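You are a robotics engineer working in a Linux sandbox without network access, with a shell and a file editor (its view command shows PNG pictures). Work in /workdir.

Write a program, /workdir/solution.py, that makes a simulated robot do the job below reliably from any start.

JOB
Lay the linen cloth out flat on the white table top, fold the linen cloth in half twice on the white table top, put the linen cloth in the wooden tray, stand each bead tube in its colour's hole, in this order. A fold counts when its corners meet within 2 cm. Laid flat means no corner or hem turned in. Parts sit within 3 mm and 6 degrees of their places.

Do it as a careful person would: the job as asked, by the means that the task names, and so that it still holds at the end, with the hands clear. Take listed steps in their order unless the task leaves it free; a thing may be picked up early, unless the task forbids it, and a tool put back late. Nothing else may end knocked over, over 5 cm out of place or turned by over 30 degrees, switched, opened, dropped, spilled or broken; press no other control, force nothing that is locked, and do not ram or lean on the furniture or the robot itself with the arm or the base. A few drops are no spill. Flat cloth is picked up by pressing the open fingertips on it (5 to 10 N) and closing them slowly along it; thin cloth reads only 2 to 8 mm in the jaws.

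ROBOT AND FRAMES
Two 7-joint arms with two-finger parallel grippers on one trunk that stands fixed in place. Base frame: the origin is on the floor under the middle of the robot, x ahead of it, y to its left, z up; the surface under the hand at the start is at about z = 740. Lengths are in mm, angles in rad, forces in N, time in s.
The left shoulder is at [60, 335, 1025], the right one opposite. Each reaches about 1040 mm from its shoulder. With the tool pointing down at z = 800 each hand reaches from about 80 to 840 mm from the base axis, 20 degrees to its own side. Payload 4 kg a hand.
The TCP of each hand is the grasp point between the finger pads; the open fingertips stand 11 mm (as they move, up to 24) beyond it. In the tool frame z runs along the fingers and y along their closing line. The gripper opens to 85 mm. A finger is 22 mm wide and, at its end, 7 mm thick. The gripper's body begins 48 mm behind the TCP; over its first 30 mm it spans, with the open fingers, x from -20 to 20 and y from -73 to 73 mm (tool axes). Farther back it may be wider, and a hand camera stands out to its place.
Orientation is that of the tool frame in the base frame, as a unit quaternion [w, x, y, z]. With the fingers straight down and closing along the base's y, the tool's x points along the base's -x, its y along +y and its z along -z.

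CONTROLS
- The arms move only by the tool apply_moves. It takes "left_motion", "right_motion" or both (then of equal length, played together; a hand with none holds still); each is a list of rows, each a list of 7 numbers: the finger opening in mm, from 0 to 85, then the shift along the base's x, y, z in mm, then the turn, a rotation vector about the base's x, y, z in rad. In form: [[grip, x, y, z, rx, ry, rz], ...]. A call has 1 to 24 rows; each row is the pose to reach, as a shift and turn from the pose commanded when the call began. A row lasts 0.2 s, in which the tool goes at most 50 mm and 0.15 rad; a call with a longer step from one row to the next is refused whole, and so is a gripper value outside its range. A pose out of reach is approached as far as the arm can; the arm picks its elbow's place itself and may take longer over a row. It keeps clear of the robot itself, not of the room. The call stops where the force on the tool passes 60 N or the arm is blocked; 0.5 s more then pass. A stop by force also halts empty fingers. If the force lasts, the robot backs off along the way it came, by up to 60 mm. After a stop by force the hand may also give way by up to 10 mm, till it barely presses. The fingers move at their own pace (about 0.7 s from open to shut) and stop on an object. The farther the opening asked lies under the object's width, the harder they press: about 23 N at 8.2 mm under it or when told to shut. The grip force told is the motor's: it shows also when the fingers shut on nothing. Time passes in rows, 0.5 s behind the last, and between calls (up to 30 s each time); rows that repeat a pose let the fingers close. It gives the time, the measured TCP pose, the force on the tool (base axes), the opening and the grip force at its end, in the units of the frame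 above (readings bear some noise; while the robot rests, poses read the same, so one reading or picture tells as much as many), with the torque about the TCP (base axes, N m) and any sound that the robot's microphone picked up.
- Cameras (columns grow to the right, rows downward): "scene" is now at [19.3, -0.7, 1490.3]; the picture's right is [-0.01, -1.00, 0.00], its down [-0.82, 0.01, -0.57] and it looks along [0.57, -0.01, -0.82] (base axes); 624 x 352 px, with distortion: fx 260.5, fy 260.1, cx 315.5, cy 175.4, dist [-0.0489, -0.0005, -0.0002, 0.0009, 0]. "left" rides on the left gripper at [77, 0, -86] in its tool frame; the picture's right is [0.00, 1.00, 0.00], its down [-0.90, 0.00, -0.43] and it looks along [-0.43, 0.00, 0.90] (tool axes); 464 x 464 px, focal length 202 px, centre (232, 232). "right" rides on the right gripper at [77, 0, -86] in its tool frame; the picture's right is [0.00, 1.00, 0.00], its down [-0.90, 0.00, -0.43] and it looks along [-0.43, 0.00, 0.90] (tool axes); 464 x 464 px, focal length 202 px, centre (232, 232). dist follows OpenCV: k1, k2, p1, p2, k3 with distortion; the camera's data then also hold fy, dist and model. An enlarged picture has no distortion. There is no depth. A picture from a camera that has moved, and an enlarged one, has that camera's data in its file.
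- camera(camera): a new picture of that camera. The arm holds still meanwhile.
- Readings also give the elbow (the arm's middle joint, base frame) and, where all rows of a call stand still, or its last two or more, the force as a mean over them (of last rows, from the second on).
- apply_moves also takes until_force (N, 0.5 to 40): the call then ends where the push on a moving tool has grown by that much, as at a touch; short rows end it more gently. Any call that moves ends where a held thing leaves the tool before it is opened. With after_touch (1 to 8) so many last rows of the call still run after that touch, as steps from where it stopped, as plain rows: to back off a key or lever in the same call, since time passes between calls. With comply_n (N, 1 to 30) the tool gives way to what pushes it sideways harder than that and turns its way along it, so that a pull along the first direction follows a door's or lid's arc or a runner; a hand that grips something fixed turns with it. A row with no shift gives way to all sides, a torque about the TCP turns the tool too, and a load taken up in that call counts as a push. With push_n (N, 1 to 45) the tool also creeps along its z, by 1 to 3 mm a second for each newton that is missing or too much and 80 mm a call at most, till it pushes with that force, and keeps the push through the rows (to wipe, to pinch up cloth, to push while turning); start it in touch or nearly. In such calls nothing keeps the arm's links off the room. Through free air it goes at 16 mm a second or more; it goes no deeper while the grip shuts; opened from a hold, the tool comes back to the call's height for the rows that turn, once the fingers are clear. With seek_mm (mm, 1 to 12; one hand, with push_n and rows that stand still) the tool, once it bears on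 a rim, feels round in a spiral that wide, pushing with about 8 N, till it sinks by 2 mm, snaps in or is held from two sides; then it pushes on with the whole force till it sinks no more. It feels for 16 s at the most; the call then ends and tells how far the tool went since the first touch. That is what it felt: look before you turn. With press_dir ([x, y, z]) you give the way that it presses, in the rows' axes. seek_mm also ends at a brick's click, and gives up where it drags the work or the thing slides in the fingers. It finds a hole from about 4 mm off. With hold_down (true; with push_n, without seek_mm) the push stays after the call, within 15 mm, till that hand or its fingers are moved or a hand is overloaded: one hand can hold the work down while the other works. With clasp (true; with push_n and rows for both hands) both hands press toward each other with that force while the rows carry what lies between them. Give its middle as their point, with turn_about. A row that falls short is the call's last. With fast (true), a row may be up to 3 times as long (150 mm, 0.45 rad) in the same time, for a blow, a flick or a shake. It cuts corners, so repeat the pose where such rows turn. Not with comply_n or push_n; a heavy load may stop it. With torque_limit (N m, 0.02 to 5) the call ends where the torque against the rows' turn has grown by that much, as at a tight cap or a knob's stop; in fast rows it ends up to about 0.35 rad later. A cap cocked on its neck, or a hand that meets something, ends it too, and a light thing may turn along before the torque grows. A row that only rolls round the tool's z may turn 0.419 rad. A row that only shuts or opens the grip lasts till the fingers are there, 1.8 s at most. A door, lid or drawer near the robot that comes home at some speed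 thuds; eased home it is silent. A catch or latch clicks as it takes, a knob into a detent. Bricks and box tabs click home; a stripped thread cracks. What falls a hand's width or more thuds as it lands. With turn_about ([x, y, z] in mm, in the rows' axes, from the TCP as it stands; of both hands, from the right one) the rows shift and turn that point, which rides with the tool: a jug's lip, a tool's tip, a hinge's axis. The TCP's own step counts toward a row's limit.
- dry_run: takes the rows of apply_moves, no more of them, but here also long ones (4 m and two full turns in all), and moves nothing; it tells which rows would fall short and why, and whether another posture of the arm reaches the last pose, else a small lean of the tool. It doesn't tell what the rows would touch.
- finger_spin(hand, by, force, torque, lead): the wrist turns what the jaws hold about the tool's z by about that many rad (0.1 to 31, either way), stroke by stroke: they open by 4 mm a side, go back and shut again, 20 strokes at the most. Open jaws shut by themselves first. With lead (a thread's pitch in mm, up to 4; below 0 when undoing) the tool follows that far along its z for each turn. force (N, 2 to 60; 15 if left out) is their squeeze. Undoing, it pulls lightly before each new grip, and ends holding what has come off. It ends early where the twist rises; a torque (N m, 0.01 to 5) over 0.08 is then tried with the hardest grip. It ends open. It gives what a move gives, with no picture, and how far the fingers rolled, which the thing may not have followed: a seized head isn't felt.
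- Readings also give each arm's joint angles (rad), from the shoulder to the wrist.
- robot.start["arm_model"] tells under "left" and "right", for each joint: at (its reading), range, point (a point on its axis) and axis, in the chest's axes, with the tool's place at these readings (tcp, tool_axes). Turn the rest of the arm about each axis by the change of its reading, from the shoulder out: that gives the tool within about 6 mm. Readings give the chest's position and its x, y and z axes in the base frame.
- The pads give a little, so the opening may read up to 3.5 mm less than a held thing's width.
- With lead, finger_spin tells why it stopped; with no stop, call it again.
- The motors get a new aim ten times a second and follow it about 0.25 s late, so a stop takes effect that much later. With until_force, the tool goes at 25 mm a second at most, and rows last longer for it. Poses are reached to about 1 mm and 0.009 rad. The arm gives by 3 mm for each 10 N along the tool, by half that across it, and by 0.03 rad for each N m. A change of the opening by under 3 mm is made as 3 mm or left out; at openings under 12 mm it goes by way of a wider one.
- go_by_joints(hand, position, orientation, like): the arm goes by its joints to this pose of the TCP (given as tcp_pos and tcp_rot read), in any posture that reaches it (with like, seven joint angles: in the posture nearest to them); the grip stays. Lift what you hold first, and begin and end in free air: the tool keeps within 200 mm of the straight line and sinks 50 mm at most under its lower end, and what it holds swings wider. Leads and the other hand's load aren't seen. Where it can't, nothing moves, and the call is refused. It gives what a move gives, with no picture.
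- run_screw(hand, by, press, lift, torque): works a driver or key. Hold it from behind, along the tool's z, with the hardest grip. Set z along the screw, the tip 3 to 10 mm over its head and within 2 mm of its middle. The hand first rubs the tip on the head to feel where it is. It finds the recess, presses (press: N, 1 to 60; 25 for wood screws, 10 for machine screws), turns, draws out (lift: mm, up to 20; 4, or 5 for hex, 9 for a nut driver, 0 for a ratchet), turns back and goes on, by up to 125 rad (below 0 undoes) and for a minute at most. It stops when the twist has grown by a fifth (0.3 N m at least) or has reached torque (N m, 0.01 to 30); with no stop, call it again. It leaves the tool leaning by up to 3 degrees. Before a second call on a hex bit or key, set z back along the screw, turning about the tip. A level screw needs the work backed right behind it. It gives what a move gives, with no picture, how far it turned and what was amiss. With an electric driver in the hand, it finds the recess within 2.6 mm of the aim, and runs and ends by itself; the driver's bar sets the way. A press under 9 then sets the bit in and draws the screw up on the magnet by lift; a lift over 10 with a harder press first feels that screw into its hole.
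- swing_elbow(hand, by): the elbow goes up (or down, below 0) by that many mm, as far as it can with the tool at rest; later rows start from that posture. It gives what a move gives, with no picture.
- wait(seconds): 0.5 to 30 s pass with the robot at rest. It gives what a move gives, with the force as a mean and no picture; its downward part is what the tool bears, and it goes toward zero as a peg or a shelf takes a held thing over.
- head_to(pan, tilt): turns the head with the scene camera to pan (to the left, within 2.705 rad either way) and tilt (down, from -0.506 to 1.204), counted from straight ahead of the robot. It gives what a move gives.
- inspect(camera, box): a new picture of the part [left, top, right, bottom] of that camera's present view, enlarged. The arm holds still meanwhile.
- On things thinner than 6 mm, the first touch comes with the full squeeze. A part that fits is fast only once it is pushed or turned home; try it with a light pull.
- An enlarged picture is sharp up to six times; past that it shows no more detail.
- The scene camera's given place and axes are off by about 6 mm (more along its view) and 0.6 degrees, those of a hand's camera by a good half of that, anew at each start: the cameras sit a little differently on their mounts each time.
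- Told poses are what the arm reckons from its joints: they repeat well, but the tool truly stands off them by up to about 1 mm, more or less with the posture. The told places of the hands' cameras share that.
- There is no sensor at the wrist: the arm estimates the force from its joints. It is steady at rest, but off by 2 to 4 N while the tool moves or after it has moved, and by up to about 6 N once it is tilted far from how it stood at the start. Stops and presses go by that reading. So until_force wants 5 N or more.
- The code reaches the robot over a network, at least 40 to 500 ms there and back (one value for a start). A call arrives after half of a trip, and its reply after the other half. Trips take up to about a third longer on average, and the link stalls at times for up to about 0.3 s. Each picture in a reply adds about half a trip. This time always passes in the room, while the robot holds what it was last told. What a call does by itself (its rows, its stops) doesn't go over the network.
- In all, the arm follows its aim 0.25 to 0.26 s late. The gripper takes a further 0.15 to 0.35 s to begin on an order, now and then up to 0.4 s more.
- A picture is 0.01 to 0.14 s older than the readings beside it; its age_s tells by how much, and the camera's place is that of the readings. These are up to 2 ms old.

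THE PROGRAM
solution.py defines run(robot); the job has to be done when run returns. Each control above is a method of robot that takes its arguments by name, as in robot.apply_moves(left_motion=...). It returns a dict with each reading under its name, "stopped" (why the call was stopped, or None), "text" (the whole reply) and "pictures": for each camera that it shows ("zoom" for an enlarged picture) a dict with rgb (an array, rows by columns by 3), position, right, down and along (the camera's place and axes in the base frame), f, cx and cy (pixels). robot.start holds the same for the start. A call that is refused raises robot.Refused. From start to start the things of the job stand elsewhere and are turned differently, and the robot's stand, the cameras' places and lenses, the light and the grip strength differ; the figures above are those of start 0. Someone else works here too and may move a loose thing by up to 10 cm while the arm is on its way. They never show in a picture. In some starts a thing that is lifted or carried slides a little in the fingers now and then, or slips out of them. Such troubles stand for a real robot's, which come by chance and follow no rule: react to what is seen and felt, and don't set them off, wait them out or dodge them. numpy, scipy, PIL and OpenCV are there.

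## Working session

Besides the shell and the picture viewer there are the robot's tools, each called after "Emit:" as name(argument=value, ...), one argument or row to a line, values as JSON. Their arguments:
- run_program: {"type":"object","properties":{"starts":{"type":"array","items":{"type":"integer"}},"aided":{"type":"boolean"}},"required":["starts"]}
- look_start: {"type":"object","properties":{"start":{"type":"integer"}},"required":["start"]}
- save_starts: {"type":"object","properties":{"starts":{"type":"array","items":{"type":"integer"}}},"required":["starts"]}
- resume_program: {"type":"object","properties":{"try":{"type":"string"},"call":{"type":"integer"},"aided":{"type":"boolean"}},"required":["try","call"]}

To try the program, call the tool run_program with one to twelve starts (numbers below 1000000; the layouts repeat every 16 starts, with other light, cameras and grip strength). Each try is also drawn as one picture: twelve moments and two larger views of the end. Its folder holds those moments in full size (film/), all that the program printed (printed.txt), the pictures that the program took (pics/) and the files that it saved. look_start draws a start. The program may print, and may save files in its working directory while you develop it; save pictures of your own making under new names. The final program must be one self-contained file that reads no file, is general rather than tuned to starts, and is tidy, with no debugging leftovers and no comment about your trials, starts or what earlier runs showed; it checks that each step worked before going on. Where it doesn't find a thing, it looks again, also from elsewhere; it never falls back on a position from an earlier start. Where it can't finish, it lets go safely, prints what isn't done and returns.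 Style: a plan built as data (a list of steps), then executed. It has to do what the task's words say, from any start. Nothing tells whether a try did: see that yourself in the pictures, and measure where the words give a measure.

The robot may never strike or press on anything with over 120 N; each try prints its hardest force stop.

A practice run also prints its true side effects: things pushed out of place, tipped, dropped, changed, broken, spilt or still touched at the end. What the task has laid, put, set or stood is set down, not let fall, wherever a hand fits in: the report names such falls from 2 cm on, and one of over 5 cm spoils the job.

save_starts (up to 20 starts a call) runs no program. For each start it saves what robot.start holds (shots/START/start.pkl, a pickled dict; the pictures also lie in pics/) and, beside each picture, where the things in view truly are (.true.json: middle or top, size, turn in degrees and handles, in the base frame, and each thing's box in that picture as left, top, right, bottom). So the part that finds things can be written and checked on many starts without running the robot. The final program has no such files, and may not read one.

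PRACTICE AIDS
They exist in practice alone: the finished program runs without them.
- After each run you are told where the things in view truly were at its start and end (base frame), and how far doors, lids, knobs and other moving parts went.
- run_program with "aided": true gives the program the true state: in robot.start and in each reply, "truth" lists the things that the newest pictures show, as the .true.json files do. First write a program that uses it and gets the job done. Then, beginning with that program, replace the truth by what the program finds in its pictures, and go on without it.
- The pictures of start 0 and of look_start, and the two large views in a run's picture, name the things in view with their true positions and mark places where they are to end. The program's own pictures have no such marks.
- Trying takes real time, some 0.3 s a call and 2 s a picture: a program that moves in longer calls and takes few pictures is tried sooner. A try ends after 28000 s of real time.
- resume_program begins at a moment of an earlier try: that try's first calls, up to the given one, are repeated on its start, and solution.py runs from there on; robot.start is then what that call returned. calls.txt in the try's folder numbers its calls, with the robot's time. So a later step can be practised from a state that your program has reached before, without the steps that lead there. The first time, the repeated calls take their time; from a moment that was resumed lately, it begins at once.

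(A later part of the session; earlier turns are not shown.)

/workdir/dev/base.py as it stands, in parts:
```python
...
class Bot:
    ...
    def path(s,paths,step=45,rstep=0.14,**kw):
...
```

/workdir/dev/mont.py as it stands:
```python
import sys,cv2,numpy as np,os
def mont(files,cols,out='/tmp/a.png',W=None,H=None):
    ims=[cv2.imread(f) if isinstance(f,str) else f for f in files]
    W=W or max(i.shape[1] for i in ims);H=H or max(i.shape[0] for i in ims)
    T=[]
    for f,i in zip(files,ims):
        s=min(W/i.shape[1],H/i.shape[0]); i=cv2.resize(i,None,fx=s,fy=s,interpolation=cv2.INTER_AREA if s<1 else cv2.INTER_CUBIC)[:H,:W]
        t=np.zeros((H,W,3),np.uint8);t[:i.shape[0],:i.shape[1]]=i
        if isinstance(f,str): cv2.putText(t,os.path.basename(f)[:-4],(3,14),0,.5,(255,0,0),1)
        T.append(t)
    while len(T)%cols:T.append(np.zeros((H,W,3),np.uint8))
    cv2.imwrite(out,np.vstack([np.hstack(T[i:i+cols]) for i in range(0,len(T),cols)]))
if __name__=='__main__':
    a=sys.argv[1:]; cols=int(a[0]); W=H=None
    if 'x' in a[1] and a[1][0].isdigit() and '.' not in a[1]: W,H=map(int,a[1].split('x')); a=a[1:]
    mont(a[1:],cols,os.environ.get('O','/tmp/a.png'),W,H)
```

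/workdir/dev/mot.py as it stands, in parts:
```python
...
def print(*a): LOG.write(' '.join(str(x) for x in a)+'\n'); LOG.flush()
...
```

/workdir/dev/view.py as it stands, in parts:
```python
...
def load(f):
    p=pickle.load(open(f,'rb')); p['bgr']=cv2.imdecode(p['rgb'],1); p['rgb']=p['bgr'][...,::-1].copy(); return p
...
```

View /tmp/a.png

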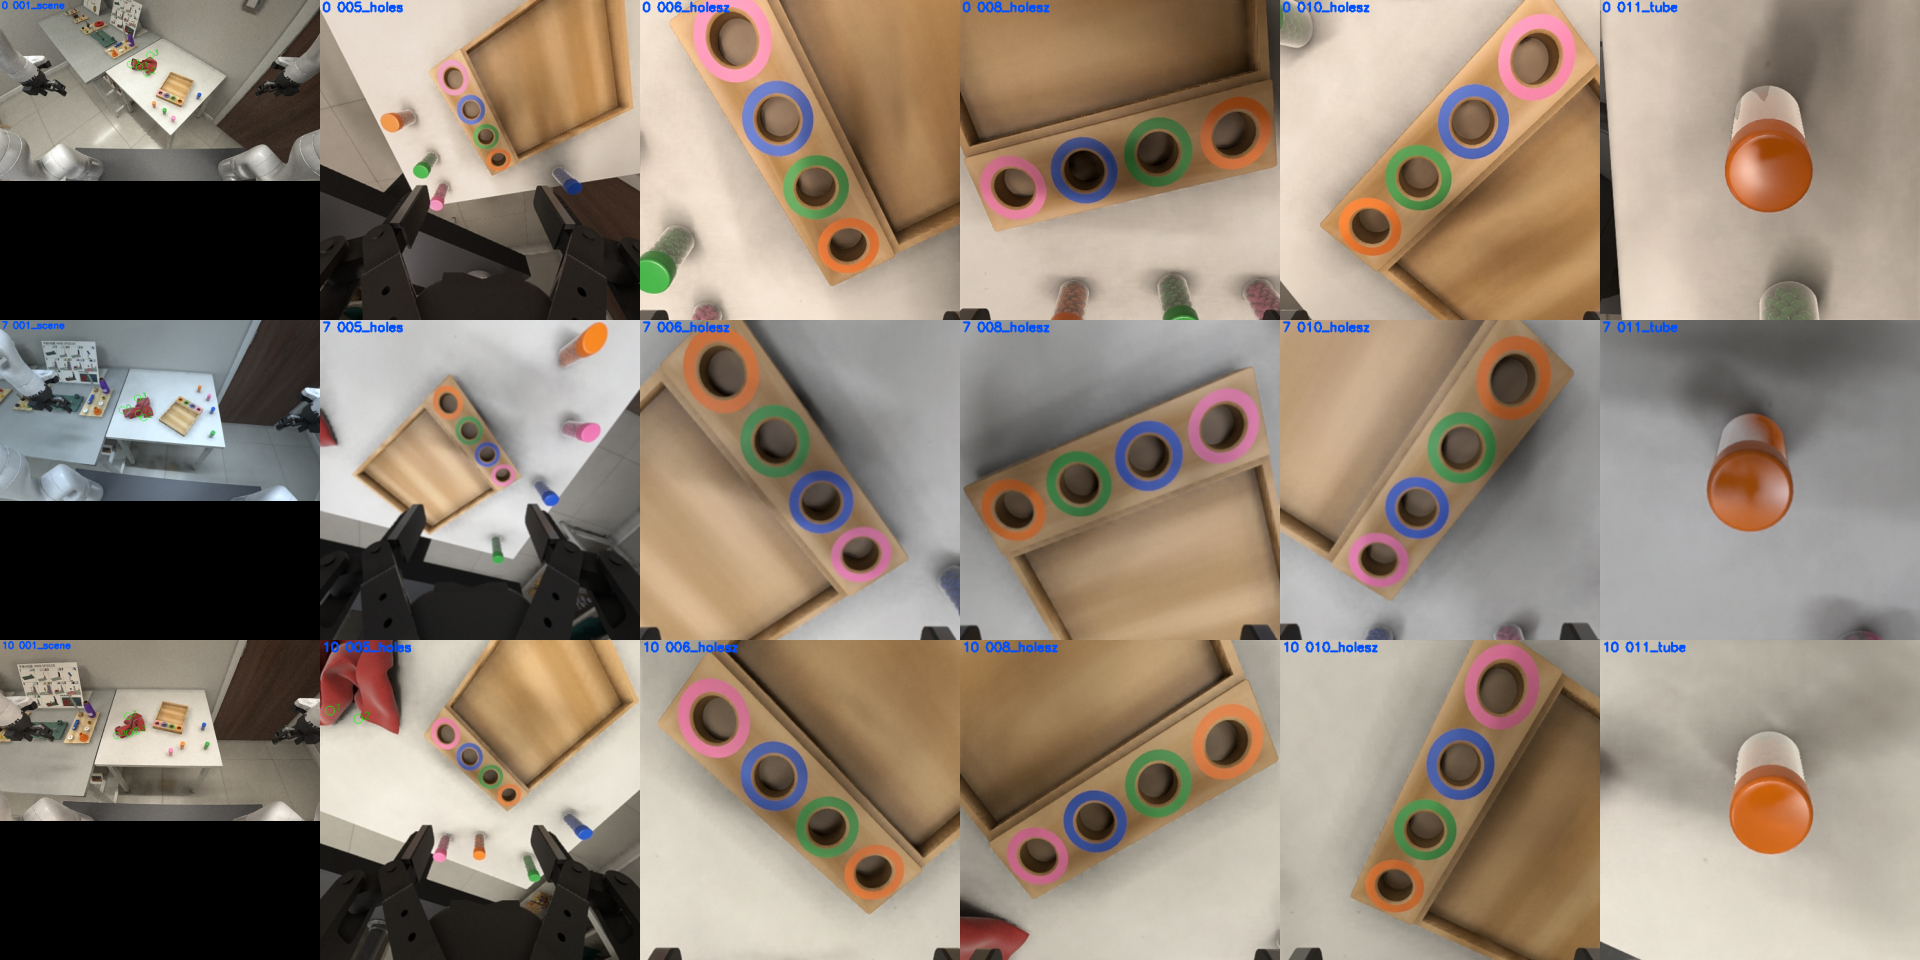

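```bash
cd /workdir; ls; ls dev; wc -l dev/*.py; cat dev/base.py dev/kin.py dev/vis.py dev/mot.py
```

```text
__pycache__
data
dev
pics
runs
shots
solution.py
start0
base.py
common.py
kin.py
layouts.py
mk.sh
mont.py
mot.py
view.py
vis.py
  103 dev/base.py
  114 dev/common.py
   22 dev/kin.py
   23 dev/layouts.py
   16 dev/mont.py
   78 dev/mot.py
   20 dev/view.py
   47 dev/vis.py
  423 total
import numpy as np, cv2, time, pickle
from scipy.spatial.transform import Rotation as Rot
UP=np.array([0,0,1.])
SH={'left':np.array([60,335,1025.]),'right':np.array([60,-335,1025.])}
def quat_R(q): return Rot.from_quat([q[1],q[2],q[3],q[0]]).as_matrix()
def R_quat(R):
    q=Rot.from_matrix(R).as_quat(); return [float(q[3]),float(q[0]),float(q[1]),float(q[2])]
def rv(v): return Rot.from_rotvec(v).as_matrix()
def unit(v): return np.asarray(v,float)/np.linalg.norm(v)
def dirv(a): return np.array([np.cos(a),np.sin(a),0])
def az(v): return np.arctan2(v[1],v[0])
def wrap(a): return (a+np.pi)%(2*np.pi)-np.pi
def ori(head,lean=0,roll=0):
    return rv([0,0,head])@rv([0,-lean,0])@np.diag([1.,-1,-1])@rv([0,0,roll])
def need_lean(h,p,head,lo=0,lim=715):
    for a in np.arange(lo,1.5,0.03):
        if np.linalg.norm(p-309.5*ori(head,a)[:,2]-SH[h])<lim: return a
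    return None
class Bot:
    def __init__(s,robot):
        s.r=robot; s.last=robot.start; s.grip={h:(85. if robot.start[h+'_finger_gap']>80 else (0. if robot.start[h+'_finger_gap']<10 else robot.start[h+'_finger_gap'])) for h in('left','right')}
        s.n=0; s.T0=time.time()
    def call(s,name,**kw):
        o=getattr(s.r,name)(**kw)
        if 'left_tcp_pos' in o: s.last=o
        if 'truth' in o: s.truth=o['truth']
        return o
    def cloth(s):
        c=[t for t in getattr(s,'truth',s.last.get('truth',[])) if t['name']=='linen cloth']
        return c[0] if c else None
    def corners(s): return np.array(s.cloth()['own_corners'])
    def pos(s,h): return np.array(s.last[h+'_tcp_pos'],float)
    def R(s,h): return quat_R(s.last[h+'_tcp_rot'])
    def tip(s,h): return s.pos(h)+24*s.R(h)[:,2]
    def gap(s,h): return s.last[h+'_finger_gap']
    def force(s,h): return np.array(s.last[h+'_ft_force'])
    def st(s,tag):
        o=s.last;c=s.cloth(); I=lambda v:np.round(v).astype(int).tolist()
        print(tag,'t%.0f/%.0f'%(o['clock'],time.time()-s.T0),*[f"{h[0].upper()}{I(s.tip(h))} f{I(o[h+'_ft_force'])} g{o[h+'_finger_gap']}" for h in('left','right')],*([I(c['own_corners']),c['lies_open']] if c else []))
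    def path(s,paths,step=45,rstep=0.14,**kw):
        hs=list(paths); cur={h:(s.pos(h),s.R(h)) for h in hs}; base=dict(cur)
        seq={h:[] for h in hs}
        for i in range(len(paths[hs[0]])):
            n=1;tg={}
            for h in hs:
                p,R,g=paths[h][i]
                p=cur[h][0] if p is None else np.array(p,float); R=cur[h][1] if R is None else R
                if g is not None: s.grip[h]=float(g)
                w=Rot.from_matrix(R@cur[h][1].T).as_rotvec(); tg[h]=(p,R,w)
                n=max(n,int(np.ceil(np.linalg.norm(p-cur[h][0])/step)),int(np.ceil(np.linalg.norm(w)/rstep)))
            for h in hs:
                p,R,w=tg[h]
                for k in range(1,n+1):
                    seq[h].append((cur[h][0]+(p-cur[h][0])*k/n,rv(w*k/n)@cur[h][1],s.grip[h]))
                cur[h]=(p,R)
        N=len(seq[hs[0]])
        for a in range(0,N,24):
            m={}
            for h in hs:
                m[h+'_motion']=[[g]+[float(x) for x in p-base[h][0]]+[float(x) for x in Rot.from_matrix(R@base[h][1].T).as_rotvec()] for p,R,g in seq[h][a:a+24]]
                base[h]=seq[h][a:a+24][-1][:2]
            o=s.call('apply_moves',**m,**kw)
            if o['stopped']:
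                if 'until_force' not in kw: print('stopped',o['stopped'])
                return o
        for h in hs:
            e=np.linalg.norm(s.pos(h)-cur[h][0]); er=np.linalg.norm(Rot.from_matrix(s.R(h)@cur[h][1].T).as_rotvec())
            if (e>6 or er>.05) and 'push_n' not in kw: print('  SHORT',h,round(e),round(er,2),[l for l in o['text'].split('\n') if 'short' in l or 'joint angles' in l and h in l])
        return o
    def move(s,h,p=None,R=None,g=None,**kw): return s.path({h:[(p,R,g)]},**kw)
    def face_out(s):
        P={}
        for h,sg in(('left',1),('right',-1)):
            R=s.R(h); P[h]=[(None,rv([0,0,sg*0.4*k])@R,None) for k in range(1,8)]
        s.path(P,rstep=.41)
    def save(s,tag,p):
        s.n+=1; q=dict(p); q['rgb']=cv2.imencode('.png',p['rgb'][...,::-1])[1]
        q['truth']=getattr(s,'truth',None); q['read']={k:v for k,v in s.last.items() if k not in('pictures','truth','text','arm_model')}
        pickle.dump(q,open(f'd{s.n:03d}_{tag}.pkl','wb')); return p
    def cam(s,c,tag='p'): return s.save(tag,s.call('camera',camera=c)['pictures'][c])
    def zoom(s,c,box,tag='z'): return s.save(tag,s.call('inspect',camera=c,box=[int(x) for x in box])['pictures']['zoom'])
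    def hand_pic(s,h):
        R=s.R(h); return dict(position=s.pos(h)+R@[77,0,-86],right=R[:,1],down=R@[-.9027,0,-.4302],along=R@[-.4302,0,.9027],f=202.4,cx=232,cy=232)
    def zoom_at(s,c,P,r,tag='z'):
        pic=s.r.start['pictures']['scene'] if c=='scene' and 'scene' in s.r.start['pictures'] else (s.hand_pic(c) if c!='scene' else None)
        if pic is None:
            if not hasattr(s,'sc'): s.sc=s.cam('scene')
            pic=s.sc
        u=project(pic,P); k=r*pic['f']/((np.array(P)-pic['position'])@pic['along'])
        W,H=(624,352) if c=='scene' else (464,464)
        return s.zoom(c,[max(0,u[0]-k),max(0,u[1]-k),min(W,u[0]+k),min(H,u[1]+k)],tag)
    def pinch(s,pts,Rs,g=30,f=7):
        s.path({h:[(np.array([*pts[h][:2],800])-24*Rs[h][:,2]+[0,0,30],Rs[h],g),(np.array([*pts[h][:2],748])-24*Rs[h][:,2],None,None)] for h in pts})
        for h in pts:
            p=s.pos(h); s.move(h,p-[0,0,15],step=5,until_force=5)
            s.call('apply_moves',**{h+'_motion':[[x,0,0,0,0,0,0] for x in [g,g]+list(np.linspace(g,0,7)[1:])+[0]]},push_n=f,press_dir=[0,0,-1]); s.grip[h]=0
def thing(o,name): return [t for t in o['truth'] if t['name']==name]
def project(pic,P):
    d=np.asarray(P,float)-pic['position']; z=d@pic['along']; x=d@pic['right']/z; y=d@pic['down']/z
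    if pic.get('dist') is not None:
        k1,k2,p1,p2,k3=pic['dist']; r=x*x+y*y; k=1+k1*r+k2*r*r+k3*r**3
        x,y=x*k+2*p1*x*y+p2*(r+2*x*x),y*k+p1*(r+2*y*y)+2*p2*x*y
    return np.stack([pic['cx']+pic['f']*x,pic['cy']+pic.get('fy',pic['f'])*y],-1)
def rodr(a,t):
    K=np.array([[0,-a[2],a[1]],[a[2],0,-a[0]],[-a[1],a[0],0]])
    return np.eye(3)+np.sin(t)*K+(1-np.cos(t))*K@K
class Kin:
    def __init__(s,start,h):
        m=start['arm_model'][h]; s.at=np.array(m['at']); s.P=np.array(m['point']); s.A=np.array([unit(a) for a in m['axis']])
        s.tcp=np.array(m['tcp']); s.R=np.array(m['tool_axes']).T; s.rng=np.array(m['range']); s.o=np.array(start['chest position'])
    def fk(s,q):
        R=np.eye(3);t=s.o.copy();P=[];A=[]
        for i in range(7):
            P.append(R@s.P[i]+t);A.append(R@s.A[i])
            Ri=rodr(s.A[i],q[i]-s.at[i]); t=t+R@(s.P[i]-Ri@s.P[i]); R=R@Ri
        return R@s.tcp+t,R@s.R,np.array(P),np.array(A)
    def ik(s,p,R,q0,it=60):
        q=np.array(q0,float)
        for _ in range(it):
            x,Rx,P,A=s.fk(q); e=np.r_[(p-x)/300,Rot.from_matrix(R@Rx.T).as_rotvec()]
            if np.linalg.norm(e)<1e-3: break
            J=np.vstack([np.cross(A,x-P).T/300,A.T])
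            d=J.T@np.linalg.solve(J@J.T+1e-3*np.eye(6),e); d*=min(1,.4/np.abs(d).max())
            q=np.clip(q+d,s.rng[:,0],s.rng[:,1])
        return q,np.linalg.norm(e)
TZ=740.
def top_view(pic,cen,half,res=1.,z=TZ):
    n=int(2*half/res); g=(np.arange(n)-n/2+.5)*res
    X,Y=np.meshgrid(cen[0]-g,cen[1]-g,indexing='ij')
    P=np.stack([X,Y,np.full_like(X,z)],-1); u=project(pic,P).astype(np.float32)-.5
    return cv2.remap(pic['rgb'],u[...,0],u[...,1],cv2.INTER_LINEAR),P
def on_plane(pic,uv,z=TZ):
    uv=np.asarray(uv,float); x=(uv[...,0]-pic['cx'])/pic['f']; y=(uv[...,1]-pic['cy'])/pic.get('fy',pic['f'])
    if pic.get('dist') is not None:
        q=cv2.undistortPoints(np.stack([x,y],-1).reshape(-1,1,2),np.eye(3),np.array(pic['dist'],float)).reshape(uv.shape); x,y=q[...,0],q[...,1]
    d=pic['along']+x[...,None]*pic['right']+y[...,None]*pic['down']
    return pic['position']+d*((z-pic['position'][2])/d[...,2])[...,None]
def red_mask(rgb):
    f=cv2.GaussianBlur(rgb,(0,0),.7).astype(np.float32)+4
    v=f.min(2); w=np.median(f[v>np.percentile(v,70)],axis=0); f=f/w
    r,g,b=f[...,0],f[...,1],f[...,2]
    return (r>1.3*g)&(r>1.25*b)&(np.abs(g-b)<.2*(r-np.minimum(g,b)))
def outline(pic,cen,half=260):
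    im,P=top_view(pic,cen,half)
    m=cv2.morphologyEx(red_mask(im).astype(np.uint8),cv2.MORPH_CLOSE,np.ones((3,3),np.uint8))
    cs=cv2.findContours(m,cv2.RETR_EXTERNAL,cv2.CHAIN_APPROX_NONE)[0]
    c=max(cs,key=cv2.contourArea)[:,0]
    pts=P[c[:,1],c[:,0],:2]
    if np.sum(pts[:,0]*np.roll(pts[:,1],-1)-pts[:,1]*np.roll(pts[:,0],-1))<0: pts=pts[::-1]
    from scipy.ndimage import gaussian_filter1d
    pts=gaussian_filter1d(pts,1,axis=0,mode='wrap')
    s=np.r_[0,np.cumsum(np.linalg.norm(np.roll(pts,-1,0)-pts,axis=1))]; t=np.arange(0,s[-1],1.)
    return np.stack([np.interp(t,s,np.r_[pts[:,k],pts[0,k]]) for k in(0,1)],1)
def cross2(a,b): return a[...,0]*b[...,1]-a[...,1]*b[...,0]
def vertices(c):
    n=len(c); a=c-np.roll(c,10,0); b=np.roll(c,-10,0)-c
    turn=np.arctan2(cross2(a,b),(a*b).sum(1)); out=[]
    for i in range(n):
        if turn[i]<.5 or turn[i]<turn[np.arange(i-12,i+13)%n].max(): continue
        sides=[]
        for sg in(-1,1):
            L=14
            for k in range(16,300,3):
                q=c[(i+sg*np.arange(4,k))%n]; d=unit(q[-1]-q[0])
                if np.abs(cross2(q-q[0],d)).max()>1.5+.02*k: break
                L=k
            q=c[(i+sg*np.arange(4,min(L,40)))%n]; m=q.mean(0); d=np.linalg.svd(q-m)[2][0]; d*=np.sign(d@(m-c[i])); sides.append((m,d,L))
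        (m0,d0,L0),(m1,d1,L1)=sides
        tip=m0+d0*cross2(m1-m0,d1)/cross2(d0,d1)
        out.append(dict(i=i,p=c[i],tip=tip,blunt=np.linalg.norm(tip-c[i]),angle=np.degrees(np.arccos(np.clip(d0@d1,-1,1))),into=unit(d0+d1),L=(L0,L1),d=(d0,d1)))
    return out
def area(c): return abs(cross2(c,np.roll(c,-1,0)).sum())/2
LOG=open('log.txt','w')
def print(*a): LOG.write(' '.join(str(x) for x in a)+'\n'); LOG.flush()
def v3(p,z=0): return np.array([p[0],p[1],z],float)
SG={'left':1,'right':-1}
def radial(h,p): return az(np.asarray(p)[:2]-SH[h][:2])
def pose(tip,yaw,tilt=(0,0)): return np.r_[tip,yaw,tilt[0],tilt[1]].astype(float)
def rot_of(q): return rv([q[5],-q[4],0])@ori(q[3])
def reach(h,q): return np.linalg.norm(q[:3]-333.5*rot_of(q)[:,2]-SH[h])
def near_yaw(h,p,yaw): r=radial(h,p); return r+wrap(yaw-r)
def leaning(h,tip,yaw,lo=0,lim=680):
    u=dirv(radial(h,tip))
    for a in np.arange(lo,1.4,.02):
        q=pose(tip,yaw,a*u)
        if reach(h,q)<lim: break
    return q
def at(q,p=None,z=None,dz=0):
    q=q.copy()
    if p is not None: q[:len(p)]=p
    if z is not None: q[2]=z
    q[2]+=dz; return q
def pinch_pose(h,p,line):
    r=radial(h,p); best=None
    for d in np.radians(np.arange(-90,91,5)):
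        for flip in (0,np.pi):
            rel=wrap(line+d+flip-r)
            if abs(rel)>1.9: continue
            for a in np.arange(0,.9,.03):
                q=pose(v3(p,740),r+rel,a*dirv(r+rel))
                if max(reach(h,q),reach(h,at(q,z=820)))<710:
                    c=abs(d)+1.5*a+.1*abs(rel)
                    if best is None or c<best[0]: best=(c,q)
                    break
    return best[1]
class Bot2(Bot):
    def __init__(s,r):
        Bot.__init__(s,r); s.kin={h:Kin(r.start,h) for h in SG} if 'arm_model' in r.start else None
    def q(s,h):
        R=s.R(h); z=R[:,2]; a=np.arccos(np.clip(-z[2],-1,1)); t=z[:2]*a/max(np.sin(a),1e-9)
        return pose(s.tip(h),near_yaw(h,s.tip(h),az((rv([t[1],-t[0],0]).T@R)[:,0])),t)
    def go(s,P,g=None,step=42,**kw):
        if g is not None:
            for h in P: s.grip[h]=float(g)
        cur={h:s.q(h) for h in P}; W={h:[] for h in P}
        for i in range(len(next(iter(P.values())))):
            n=1
            for h in P:
                d=P[h][i]-cur[h]; turn=abs(d[3])+np.linalg.norm(d[4:])
                n=max(n,int(np.ceil((np.linalg.norm(d[:3])+24*np.linalg.norm(d[4:]))/step)),int(np.ceil(turn/.135)))
            for h in P:
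                for k in range(1,n+1):
                    q=cur[h]+(P[h][i]-cur[h])*k/n; R=rot_of(q); W[h].append((q[:3]-24*R[:,2],R,None))
                cur[h]=P[h][i]
        return s.path(W,step=50,rstep=.149,**kw)
    def home(s,h):
        q=s.parkq(h); R=rot_of(q); p=q[:3]-24*R[:,2]
        j,e=s.kin[h].ik(p,R,[-.6,.3,-.6,1.9,.2,.9,0])
        s.call('go_by_joints',hand=h,position=[float(x) for x in p],orientation=R_quat(R),like=[float(x) for x in j])
    def parkq(s,h): return pose([420,SG[h]*380,1000],0,(.2,0))
    def survey(s,cen,tag='top'):
        h='left'; r=radial(h,cen)
        for a in np.arange(0.15,1,.03):
            q=pose(UP,r,a*dirv(r)); R=rot_of(q); q[:3]=v3(cen,740)-280*R[:,2]-50*R[:,0]
            if reach(h,q)<690: break
        s.go({h:[q],'right':[pose([380,-380,980],0.,(.1,0))]},g=85)
        pic=s.zoom_at(h,v3(cen,740),230,tag); return outline(pic,cen)
    def grab(s,h,v,g=26,f=7,depth=16,refine=True):
        p=v['tip']+depth*v['into']; q=pinch_pose(h,p,az(v['into'])); R=rot_of(q)
        hov=at(q,q[:3]-90*R[:,2]-20*R[:,0])
        s.go({h:[at(s.q(h),z=max(s.q(h)[2],880)),at(hov,z=max(hov[2],880)),hov]},g=60)
        if refine:
            pic=s.zoom_at(h,v3(p,740),90,'close'); V=vertices(outline(pic,p,110)); v=min(V,key=lambda w:np.linalg.norm(w['tip']-v['tip']))
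            p=v['tip']+depth*v['into']; q=at(q,p); print('refined',np.round(v['tip']),round(v['angle']),v['L'],np.round(q,2))
        low=11*np.sin(np.linalg.norm(q[4:]))
        s.go({h:[at(q,z=790),at(q,z=790),at(q,z=746+low)]},g=g)
        s.call('apply_moves',**{h+'_motion':[[x,0,0,0,0,0,0] for x in [g,g,g,g,g*.75,g*.5,0,0]]},push_n=f,press_dir=[0,0,-1]); s.grip[h]=0; s.st('pinch')
        return wrap(q[3]-az(v['into']))
def show(V):
    for v in V: print('   ',np.round(v['tip']),round(v['angle']),round(v['blunt'],1),v['L'])
```

```bash
cd /workdir; cat dev/common.py; cat dev/view.py; cat dev/mk.sh
```

```text
def table(b):
    t=thing(b.r.start,'white table top')[0]; y=np.radians(t['yaw']); left=-dirv(y); back=dirv(y+np.pi/2)
    o=v3(t['top'])+340*left-312.5*back
    return o,-left,back
def nip(b,h,q,g=40,f=9,z0=746):
    low=11*np.sin(np.linalg.norm(q[4:]))
    b.go({h:[at(q,z=795),at(q,z=795),at(q,z=z0+low)]},g=g)
    b.call('apply_moves',**{h+'_motion':[[float(x),0,0,0,0,0,0] for x in [g,g,g,g]+list(np.arange(g-10,11,-10))+[0,0]]},push_n=f,press_dir=[0,0,-1]); b.grip[h]=0
def rise(b,hs,dz=30):
    b.call('apply_moves',**{h+'_motion':[[b.grip[h],0,0,dz*k/2,0,0,0] for k in(1,2)] for h in hs})
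def grab(b,h,tip,into,depth=26,g=44):
    for k in range(3):
        q=pinch_pose(h,tip+depth*into,az(into)); R=rot_of(q)
        hov=at(q,q[:3]-100*R[:,2]-25*R[:,0])
        b.go({h:[at(b.q(h),z=max(b.q(h)[2],850)),at(hov,z=max(hov[2],850)),hov]},g=60)
        pic=b.zoom_at(h,v3(tip,740),90,'close'); V=vertices(outline(pic,tip,110)); v=min(V,key=lambda w:np.linalg.norm(w['tip']-tip))
        tip,into=v['tip'],v['into']; q=pinch_pose(h,tip+depth*into,az(into))
        nip(b,h,q,g); rise(b,[h],40)
        if b.gap(h)>1.2: return wrap(q[3]-az(into))
def seq(L): return {h:[p[h] for p in L] for h in L[0]}
def look(b,tag,cen=None):
    b.go({h:[leaning(h,at(b.q(h),z=max(b.q(h)[2],860))[:3],b.q(h)[3])] for h in SG})
    b.go({'right':[pose([380,-380,980],0.,(.1,0))]})
    c=b.survey(b.corners().mean(0) if cen is None else cen,tag); C=b.corners()
    print(tag,'t%d'%b.last['clock'],np.round(C).astype(int).tolist(),b.cloth()['lies_open'],b.cloth()['top_z'],'area',round(area(c)),'d',[round(np.linalg.norm(C[i]-C[j])) for i,j in((0,1),(3,2),(0,3),(1,2),(0,2),(1,3))])
    return c
def lay7(b,rel):
    o,rt,bk=table(b); b.truth=b.r.start['truth']
    b.home('left'); b.home('right')
    C=b.corners()
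    grab(b,'left',C[0,:2],unit(C[:,:2].mean(0)-C[0,:2]))
    q=b.q('left'); b.go({'left':[at(q,q[:2]+[-25,35],z=770)]},step=15)
    b.cam('left'); C=b.corners()
    grab(b,'right',C[3,:2],unit(C[:,:2].mean(0)-C[3,:2]))
    def pair(s,z,span,lim=700):
        P={}
        for h,sg in(('left',-1),('right',1)):
            p=o+145*rt+s*bk+sg*span/2*rt; p[2]=z
            P[h]=leaning(h,p,near_yaw(h,p,az(bk+sg*rt)),lim=lim)
        return P
    s0=0
    b.go({h:[leaning(h,at(b.q(h),z=950)[:3],b.q(h)[3])] for h in SG},step=40)
    b.go(seq([pair(s0,1030,180)]),step=40)
    b.go(seq([pair(s0,1030,215)]),step=8,until_force=5); span=np.linalg.norm(b.tip('left')-b.tip('right')); b.st('taut %d'%span)
    L=[pair(s0+30,990,span),pair(s0+130,900,span),pair(s0+220,810,span),pair(s0+270,765,span),pair(s0+300,{'press':745,'low':750}[rel],span)]
    b.go(seq(L),step=25); b.st('laid')
    if rel=='press':
        b.call('apply_moves',**{h+'_motion':[[float(x),0,0,0,0,0,0] for x in [0,0,14,24,34,44,44]] for h in SG},push_n=5,press_dir=[0,0,-1]); b.grip={h:44. for h in SG}
    else: b.go({h:[b.q(h)]*4 for h in SG},g=44)
    rise(b,SG,40)
def strokes(b,I):
    for i in I:
        C=b.corners(); u=unit((C[i]-C.mean(0))[:2]); p=C[i,:2]-30*u; q=pinch_pose('left',p,az(u)+np.pi/2)
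        b.go({'left':[at(q,z=800),at(q,z=746)]},g=0)
        b.call('apply_moves',left_motion=[[0,float(u[0]*k),float(u[1]*k),0,0,0,0] for k in(0,0,0,5,10,15,20)],push_n=4,press_dir=[0,0,-1]); rise(b,['left'],50)
def nip2(b,Q,g,f=9,z0=746,st=10):
    b.go({h:[at(q,z=795),at(q,z=795),at(q,z=z0+11*np.sin(np.linalg.norm(q[4:])))] for h,q in Q.items()},g=g)
    b.call('apply_moves',**{h+'_motion':[[float(x),0,0,0,0,0,0] for x in [g,g,g,g]+list(np.arange(g-st,11,-st))+[0,0]] for h in Q},push_n=f,press_dir=[0,0,-1])
    for h in Q: b.grip[h]=0
def tr(b,tag,P):
    b.zoom_at('scene',P,190,tag); print(tag,[b.gap(h) for h in SG],np.round(b.corners()).astype(int).tolist())
def shift(Q,d,z,tilt=None):
    P={}
    for h,q in Q.items():
        P[h]=at(q,q[:2]+d[:2],z=z)
        if tilt is not None: P[h][4:]+=tilt[:2]
        while reach(h,P[h])>705: P[h][4:]+=.02*dirv(radial(h,P[h]))[:2]
    return P
def drape(b,Q,u,s0,s1,hang,z1,tilt,floor=740):
    mid=lambda:np.mean([b.tip(h) for h in Q],0)
    rise(b,list(Q),30); b.go(seq([shift(Q,0*u,820),shift(Q,s0*u,floor+hang+25)]),step=25); b.call('wait',seconds=.5); tr(b,'hang',mid()-[0,0,70])
    L=[shift(Q,(s0+(s1-s0)*t)*u,z,-u*tilt*t) for t,z in((.12,floor+hang-5),(.45,floor+hang*.6),(.8,floor+hang*.25),(1,z1))]
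    b.go(seq(L),step=18); tr(b,'down',mid())
    b.go({h:[L[-1][h]]*3 for h in Q},g=30)
    b.go(seq([shift(L[-1],15*u,z1+12),shift(L[-1],25*u,z1+60)]),step=15)
PATHS={'steep':lambda H:[(0,H+25),(23,H-5),(85,H*.6),(152,H*.25),(190,14)],
 'shallow':lambda H:[(0,H+12),(70,H-12),(115,H-40),(170,H-85),(215,14)],
 'long':lambda H:[(0,H+12),(40,H-10),(100,H*.55),(160,H*.25),(260,14)],
 'vshallow':lambda H:[(0,H+8),(110,H-14),(170,H-40),(230,H-85),(270,14)]}
def offs(b,u,pairs):
    C=b.corners(); w=np.array([-u[1],u[0],0]); return [[int(round((C[i]-C[j])@a)) for a in(u,w,UP)] for i,j in pairs]
def lay(b,Q,u,end,name,H,step=22):
    P=PATHS[name](H); d=end-np.mean([q[:3] for q in Q.values()],0)-P[-1][0]*u
    b.go(seq([shift({h:b.q(h) for h in Q},0*u,740+H+25),shift(Q,d,740+H+25)]),step=35); b.call('wait',seconds=.5); hz=b.corners()[:,2]-740
    b.go(seq([shift(Q,d+s*u,740+z) for s,z in P]),step=step); return hz
def letgo(b,hs,u,z,sweep=40):
    Q={h:b.q(h) for h in hs}; b.go({h:[Q[h]]*3 for h in hs},g=30)
    b.go(seq([shift(Q,sweep*u,z),shift(Q,(sweep+10)*u,z+60)]),step=15)
def over_edge(b,Q,o,bk,H,lat):
    m=np.mean([q[:3] for q in Q.values()],0); rt=np.array([bk[1],-bk[0],0]); d=(o+lat*rt)-m; d[2]=0
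    b.go(seq([shift({h:b.q(h) for h in Q},0*bk,740+H+25),shift(Q,d-50*bk,740+H+25)]),step=35); b.call('wait',seconds=.5); print('hang',[b.gap(h) for h in Q],np.round(b.corners()[:,2]-740))
    b.go(seq([shift(Q,d+s*bk,740+z) for s,z in((-50,H-45),(10,55),(80,35),(150,16))]),step=22)
def turned(Q,a):
    m=np.mean([q[:2] for q in Q.values()],0); R=rv([0,0,a])[:2,:2]
    return {h:np.r_[m+R@(q[:2]-m),q[2],q[3]+a,R@q[4:]] for h,q in Q.items()}
def modes(C,ax):
    ay=np.array([-ax[1],ax[0],0]); f=lambda v:[int(round(v@ax)),int(round(v@ay))]
    return 'D',f((C[0]+C[2]-C[1]-C[3])/2),'layer',f((C[1]+C[2]-C[0]-C[3])/2),'side',f((C[0]+C[1]-C[2]-C[3])/2),'MAX',round(max(np.linalg.norm(a-c) for a in C for c in C))
def press_open(b,hs,g,f,d=np.zeros(3)):
    b.call('apply_moves',**{h+'_motion':[[float(x),float(d[0]*x/2),float(d[1]*x/2),0,0,0,0] for x in [0,0,0]+list(np.linspace(14,g,int(g/11)))+[g,g]] for h in hs},push_n=f,press_dir=[0,0,-1])
    for h in hs: b.grip[h]=g
    rise(b,hs,50)
def fold1(b,g=64,f=12,ins=18):
    o,rt,bk=table(b)
    for k in range(3):
        C=b.corners(); C[:,2]=740
        mid=C.mean(0); w=unit(unit(C[2]-C[0])+unit(C[3]-C[1])); half=((C[2]+C[3]-C[0]-C[1])@w)/4
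        Q={'left':pose(mid-(half-ins)*w,az(-w)),'right':pose(mid+(half-ins)*w,az(-w))}; u=np.array([-w[1],w[0],0])
        b.go({h:[at(Q[h],z=880 if k==0 else 795)] for h in SG},g=g); nip2(b,Q,g,f); gs=[b.gap(h) for h in SG]; rise(b,SG)
        Q={h:at(Q[h],Q[h][:2]-SG[h]*3*w[:2]) for h in SG}; b.go({h:[at(Q[h],z=792)] for h in SG},step=15); b.cam('left','tent'); b.cam('scene')
        d=(b.corners()-mid)@u; print('tent',gs,[b.gap(h) for h in SG],np.round(d))
        if max(abs(d[0]+d[1]),abs(d[2]+d[3]))<13 or k==2: break
        b.go({h:[at(Q[h],z=748)] for h in SG},step=12); press_open(b,list(SG),g+16,6); b.cam('left','reopen'); b.cam('scene')
    Q=turned(Q,wrap(az(rt)-az(w))); over_edge(b,Q,o,bk,137-g/2,150); letgo(b,SG,bk,752,g/2+10); return look(b,'fold1')
import pickle,glob,cv2,numpy as np,sys,os
sys.path.insert(0,'/workdir/dev')
from base import project
from mont import mont
def load(f):
    p=pickle.load(open(f,'rb')); p['bgr']=cv2.imdecode(p['rgb'],1); p['rgb']=p['bgr'][...,::-1].copy(); return p
def corners(p):
    c=[t for t in (p.get('truth') or []) if t['name']=='linen cloth']
    return np.array(c[0]['own_corners']) if c else None
def marked(f,lab=None):
    p=load(f); im=p['bgr'].copy(); C=corners(p)
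    if C is not None:
        for i,u in enumerate(project(p,C)):
            if np.abs(u).max()<5000:
                cv2.circle(im,(int(u[0]),int(u[1])),7,(0,255,0),1); cv2.putText(im,str(i),(int(u[0])+7,int(u[1])),0,.5,(0,200,0),1)
    cv2.putText(im,lab or (f.split('/')[-2][-7:]+' '+os.path.basename(f)[1:-4]),(3,16),0,.6,(255,80,0),2)
    return im
if __name__=='__main__':
    a=sys.argv[1:]; W,H=map(int,a[1].split('x'))
    mont([marked(f) for f in a[2:]],int(a[0]),os.environ.get('O','/tmp/a.png'),W,H)
cat dev/base.py dev/kin.py dev/vis.py dev/mot.py dev/common.py /tmp/exp.py > solution.py && python3 -m py_compile solution.py
```

```bash
cd /workdir; ls data/0; python3 dev/view.py 2 936x528 data/0/d001_scene.pkl data/1/d001_scene.pkl data/6/d001_scene.pkl data/13/d001_scene.pkl; python3 - <<'E'
import sys; sys.path.insert(0,'dev')
from view import *
p=load('data/1/d001_scene.pkl')
for t in p['truth']: print({k:v for k,v in t.items() if k not in('box',)})
print({k:v for k,v in p.items() if k not in('rgb','bgr','truth','read')})
E
```

```text
calls.txt
d001_scene.pkl
d002_table.pkl
d003_wide.pkl
d004_heap.pkl
d005_holes.pkl
d006_holesz.pkl
d007_holes.pkl
d008_holesz.pkl
d009_holes.pkl
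d010_holesz.pkl
d011_tube.pkl
film
film.png
log.txt
pics
printed.txt
solution.py
{'name': 'linen cloth', 'centre': [546.0, 195.0, 757.0], 'corners': [[455.0, 254.0, 745.0], [539.0, 103.0, 741.0], [657.0, 194.0, 758.0], [631.0, 279.0, 741.0]], 'top_z': 796.0, 'own_corners': [[469.0, 286.0, 776.0], [521.0, 196.0, 741.0], [511.0, 145.0, 741.0], [631.0, 279.0, 741.0]], 'lies_open': 0.31}
{'name': 'white table top', 'top': [672.0, 23.0, 740.0], 'size': [680.0, 625.0], 'yaw': -90.0}
{'name': 'wooden tray', 'top': [472.0, -67.0, 745.0], 'size': [174.0, 174.0], 'yaw': -164.0}
{'name': 'wooden tray', 'centre': [479.0, -91.0, 754.0], 'size': [184.0, 234.0, 28.0], 'yaw': -164.0, 'tilt': 0, 'foot_top_z': [740.0, 768.0]}
{'name': 'bead tube', 'centre': [706.0, -60.0, 768.0], 'size': [24.0, 24.0, 56.0], 'yaw': 85.0, 'tilt': 0, 'foot_top_z': [740.0, 796.0]}
{'name': 'bead tube', 'centre': [492.0, -275.0, 768.0], 'size': [24.0, 24.0, 56.0], 'yaw': 18.0, 'tilt': 0, 'foot_top_z': [740.0, 796.0]}
{'name': 'bead tube', 'centre': [686.0, -180.0, 768.0], 'size': [24.0, 24.0, 56.0], 'yaw': 179.0, 'tilt': 0, 'foot_top_z': [740.0, 796.0]}
{'name': 'bead tube', 'centre': [652.0, 47.0, 768.0], 'size': [24.0, 24.0, 56.0], 'yaw': -178.0, 'tilt': 0, 'foot_top_z': [740.0, 796.0]}
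{'name': 'cone holder', 'centre': [513.0, 468.0, 774.0], 'size': [50.0, 50.0, 46.0], 'yaw': -90.0, 'tilt': 0, 'foot_top_z': [751.0, 797.0]}
{'name': 'tension disc', 'centre': [511.0, 548.0, 762.0], 'size': [30.0, 30.0, 7.0], 'yaw': -90.0, 'tilt': 0, 'foot_top_z': [759.0, 766.0]}
{'name': 'tension disc', 'centre': [577.0, 468.0, 762.0], 'size': [30.0, 30.0, 7.0], 'yaw': -90.0, 'tilt': 0, 'foot_top_z': [759.0, 766.0]}
{'name': 'guide arm', 'centre': [604.0, 548.0, 765.0], 'size': [21.0, 79.0, 12.0], 'yaw': -90.0, 'tilt': 0, 'foot_top_z': [759.0, 771.0]}
{'name': 'spooler parts board', 'centre': [605.0, 508.0, 757.0], 'size': [156.0, 250.0, 35.0], 'yaw': -90.0, 'tilt': 0, 'foot_top_z': [740.0, 775.0]}
{'name': 'tension weight', 'centre': [629.0, 468.0, 759.0], 'size': [21.0, 21.0, 16.0], 'yaw': -90.0, 'tilt': 0, 'foot_top_z': [751.0, 767.0]}
{'name': 'guide mast', 'centre': [695.0, 548.0, 835.0], 'size': [10.0, 10.0, 168.0], 'yaw': -90.0, 'tilt': 0, 'foot_top_z': [751.0, 919.0]}
{'name': 'violet cord cone', 'centre': [693.0, 468.0, 813.0], 'size': [52.0, 52.0, 125.0], 'yaw': -90.0, 'tilt': 0, 'foot_top_z': [751.0, 876.0]}
{'position': array([  20.8,    7.2, 1492.8]), 'right': array([ 0.0934, -0.9956,  0.    ]), 'down': array([-0.7995, -0.075 , -0.596 ]), 'along': array([ 0.5934,  0.0557, -0.803 ]), 'f': 276.7, 'cx': 315.5, 'cy': 175.4, 'fy': 276.3, 'dist': array([-0.0489, -0.0005, -0.0002,  0.0009,  0.    ]), 'model': 'radial', 'age_s': 0.036}
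```

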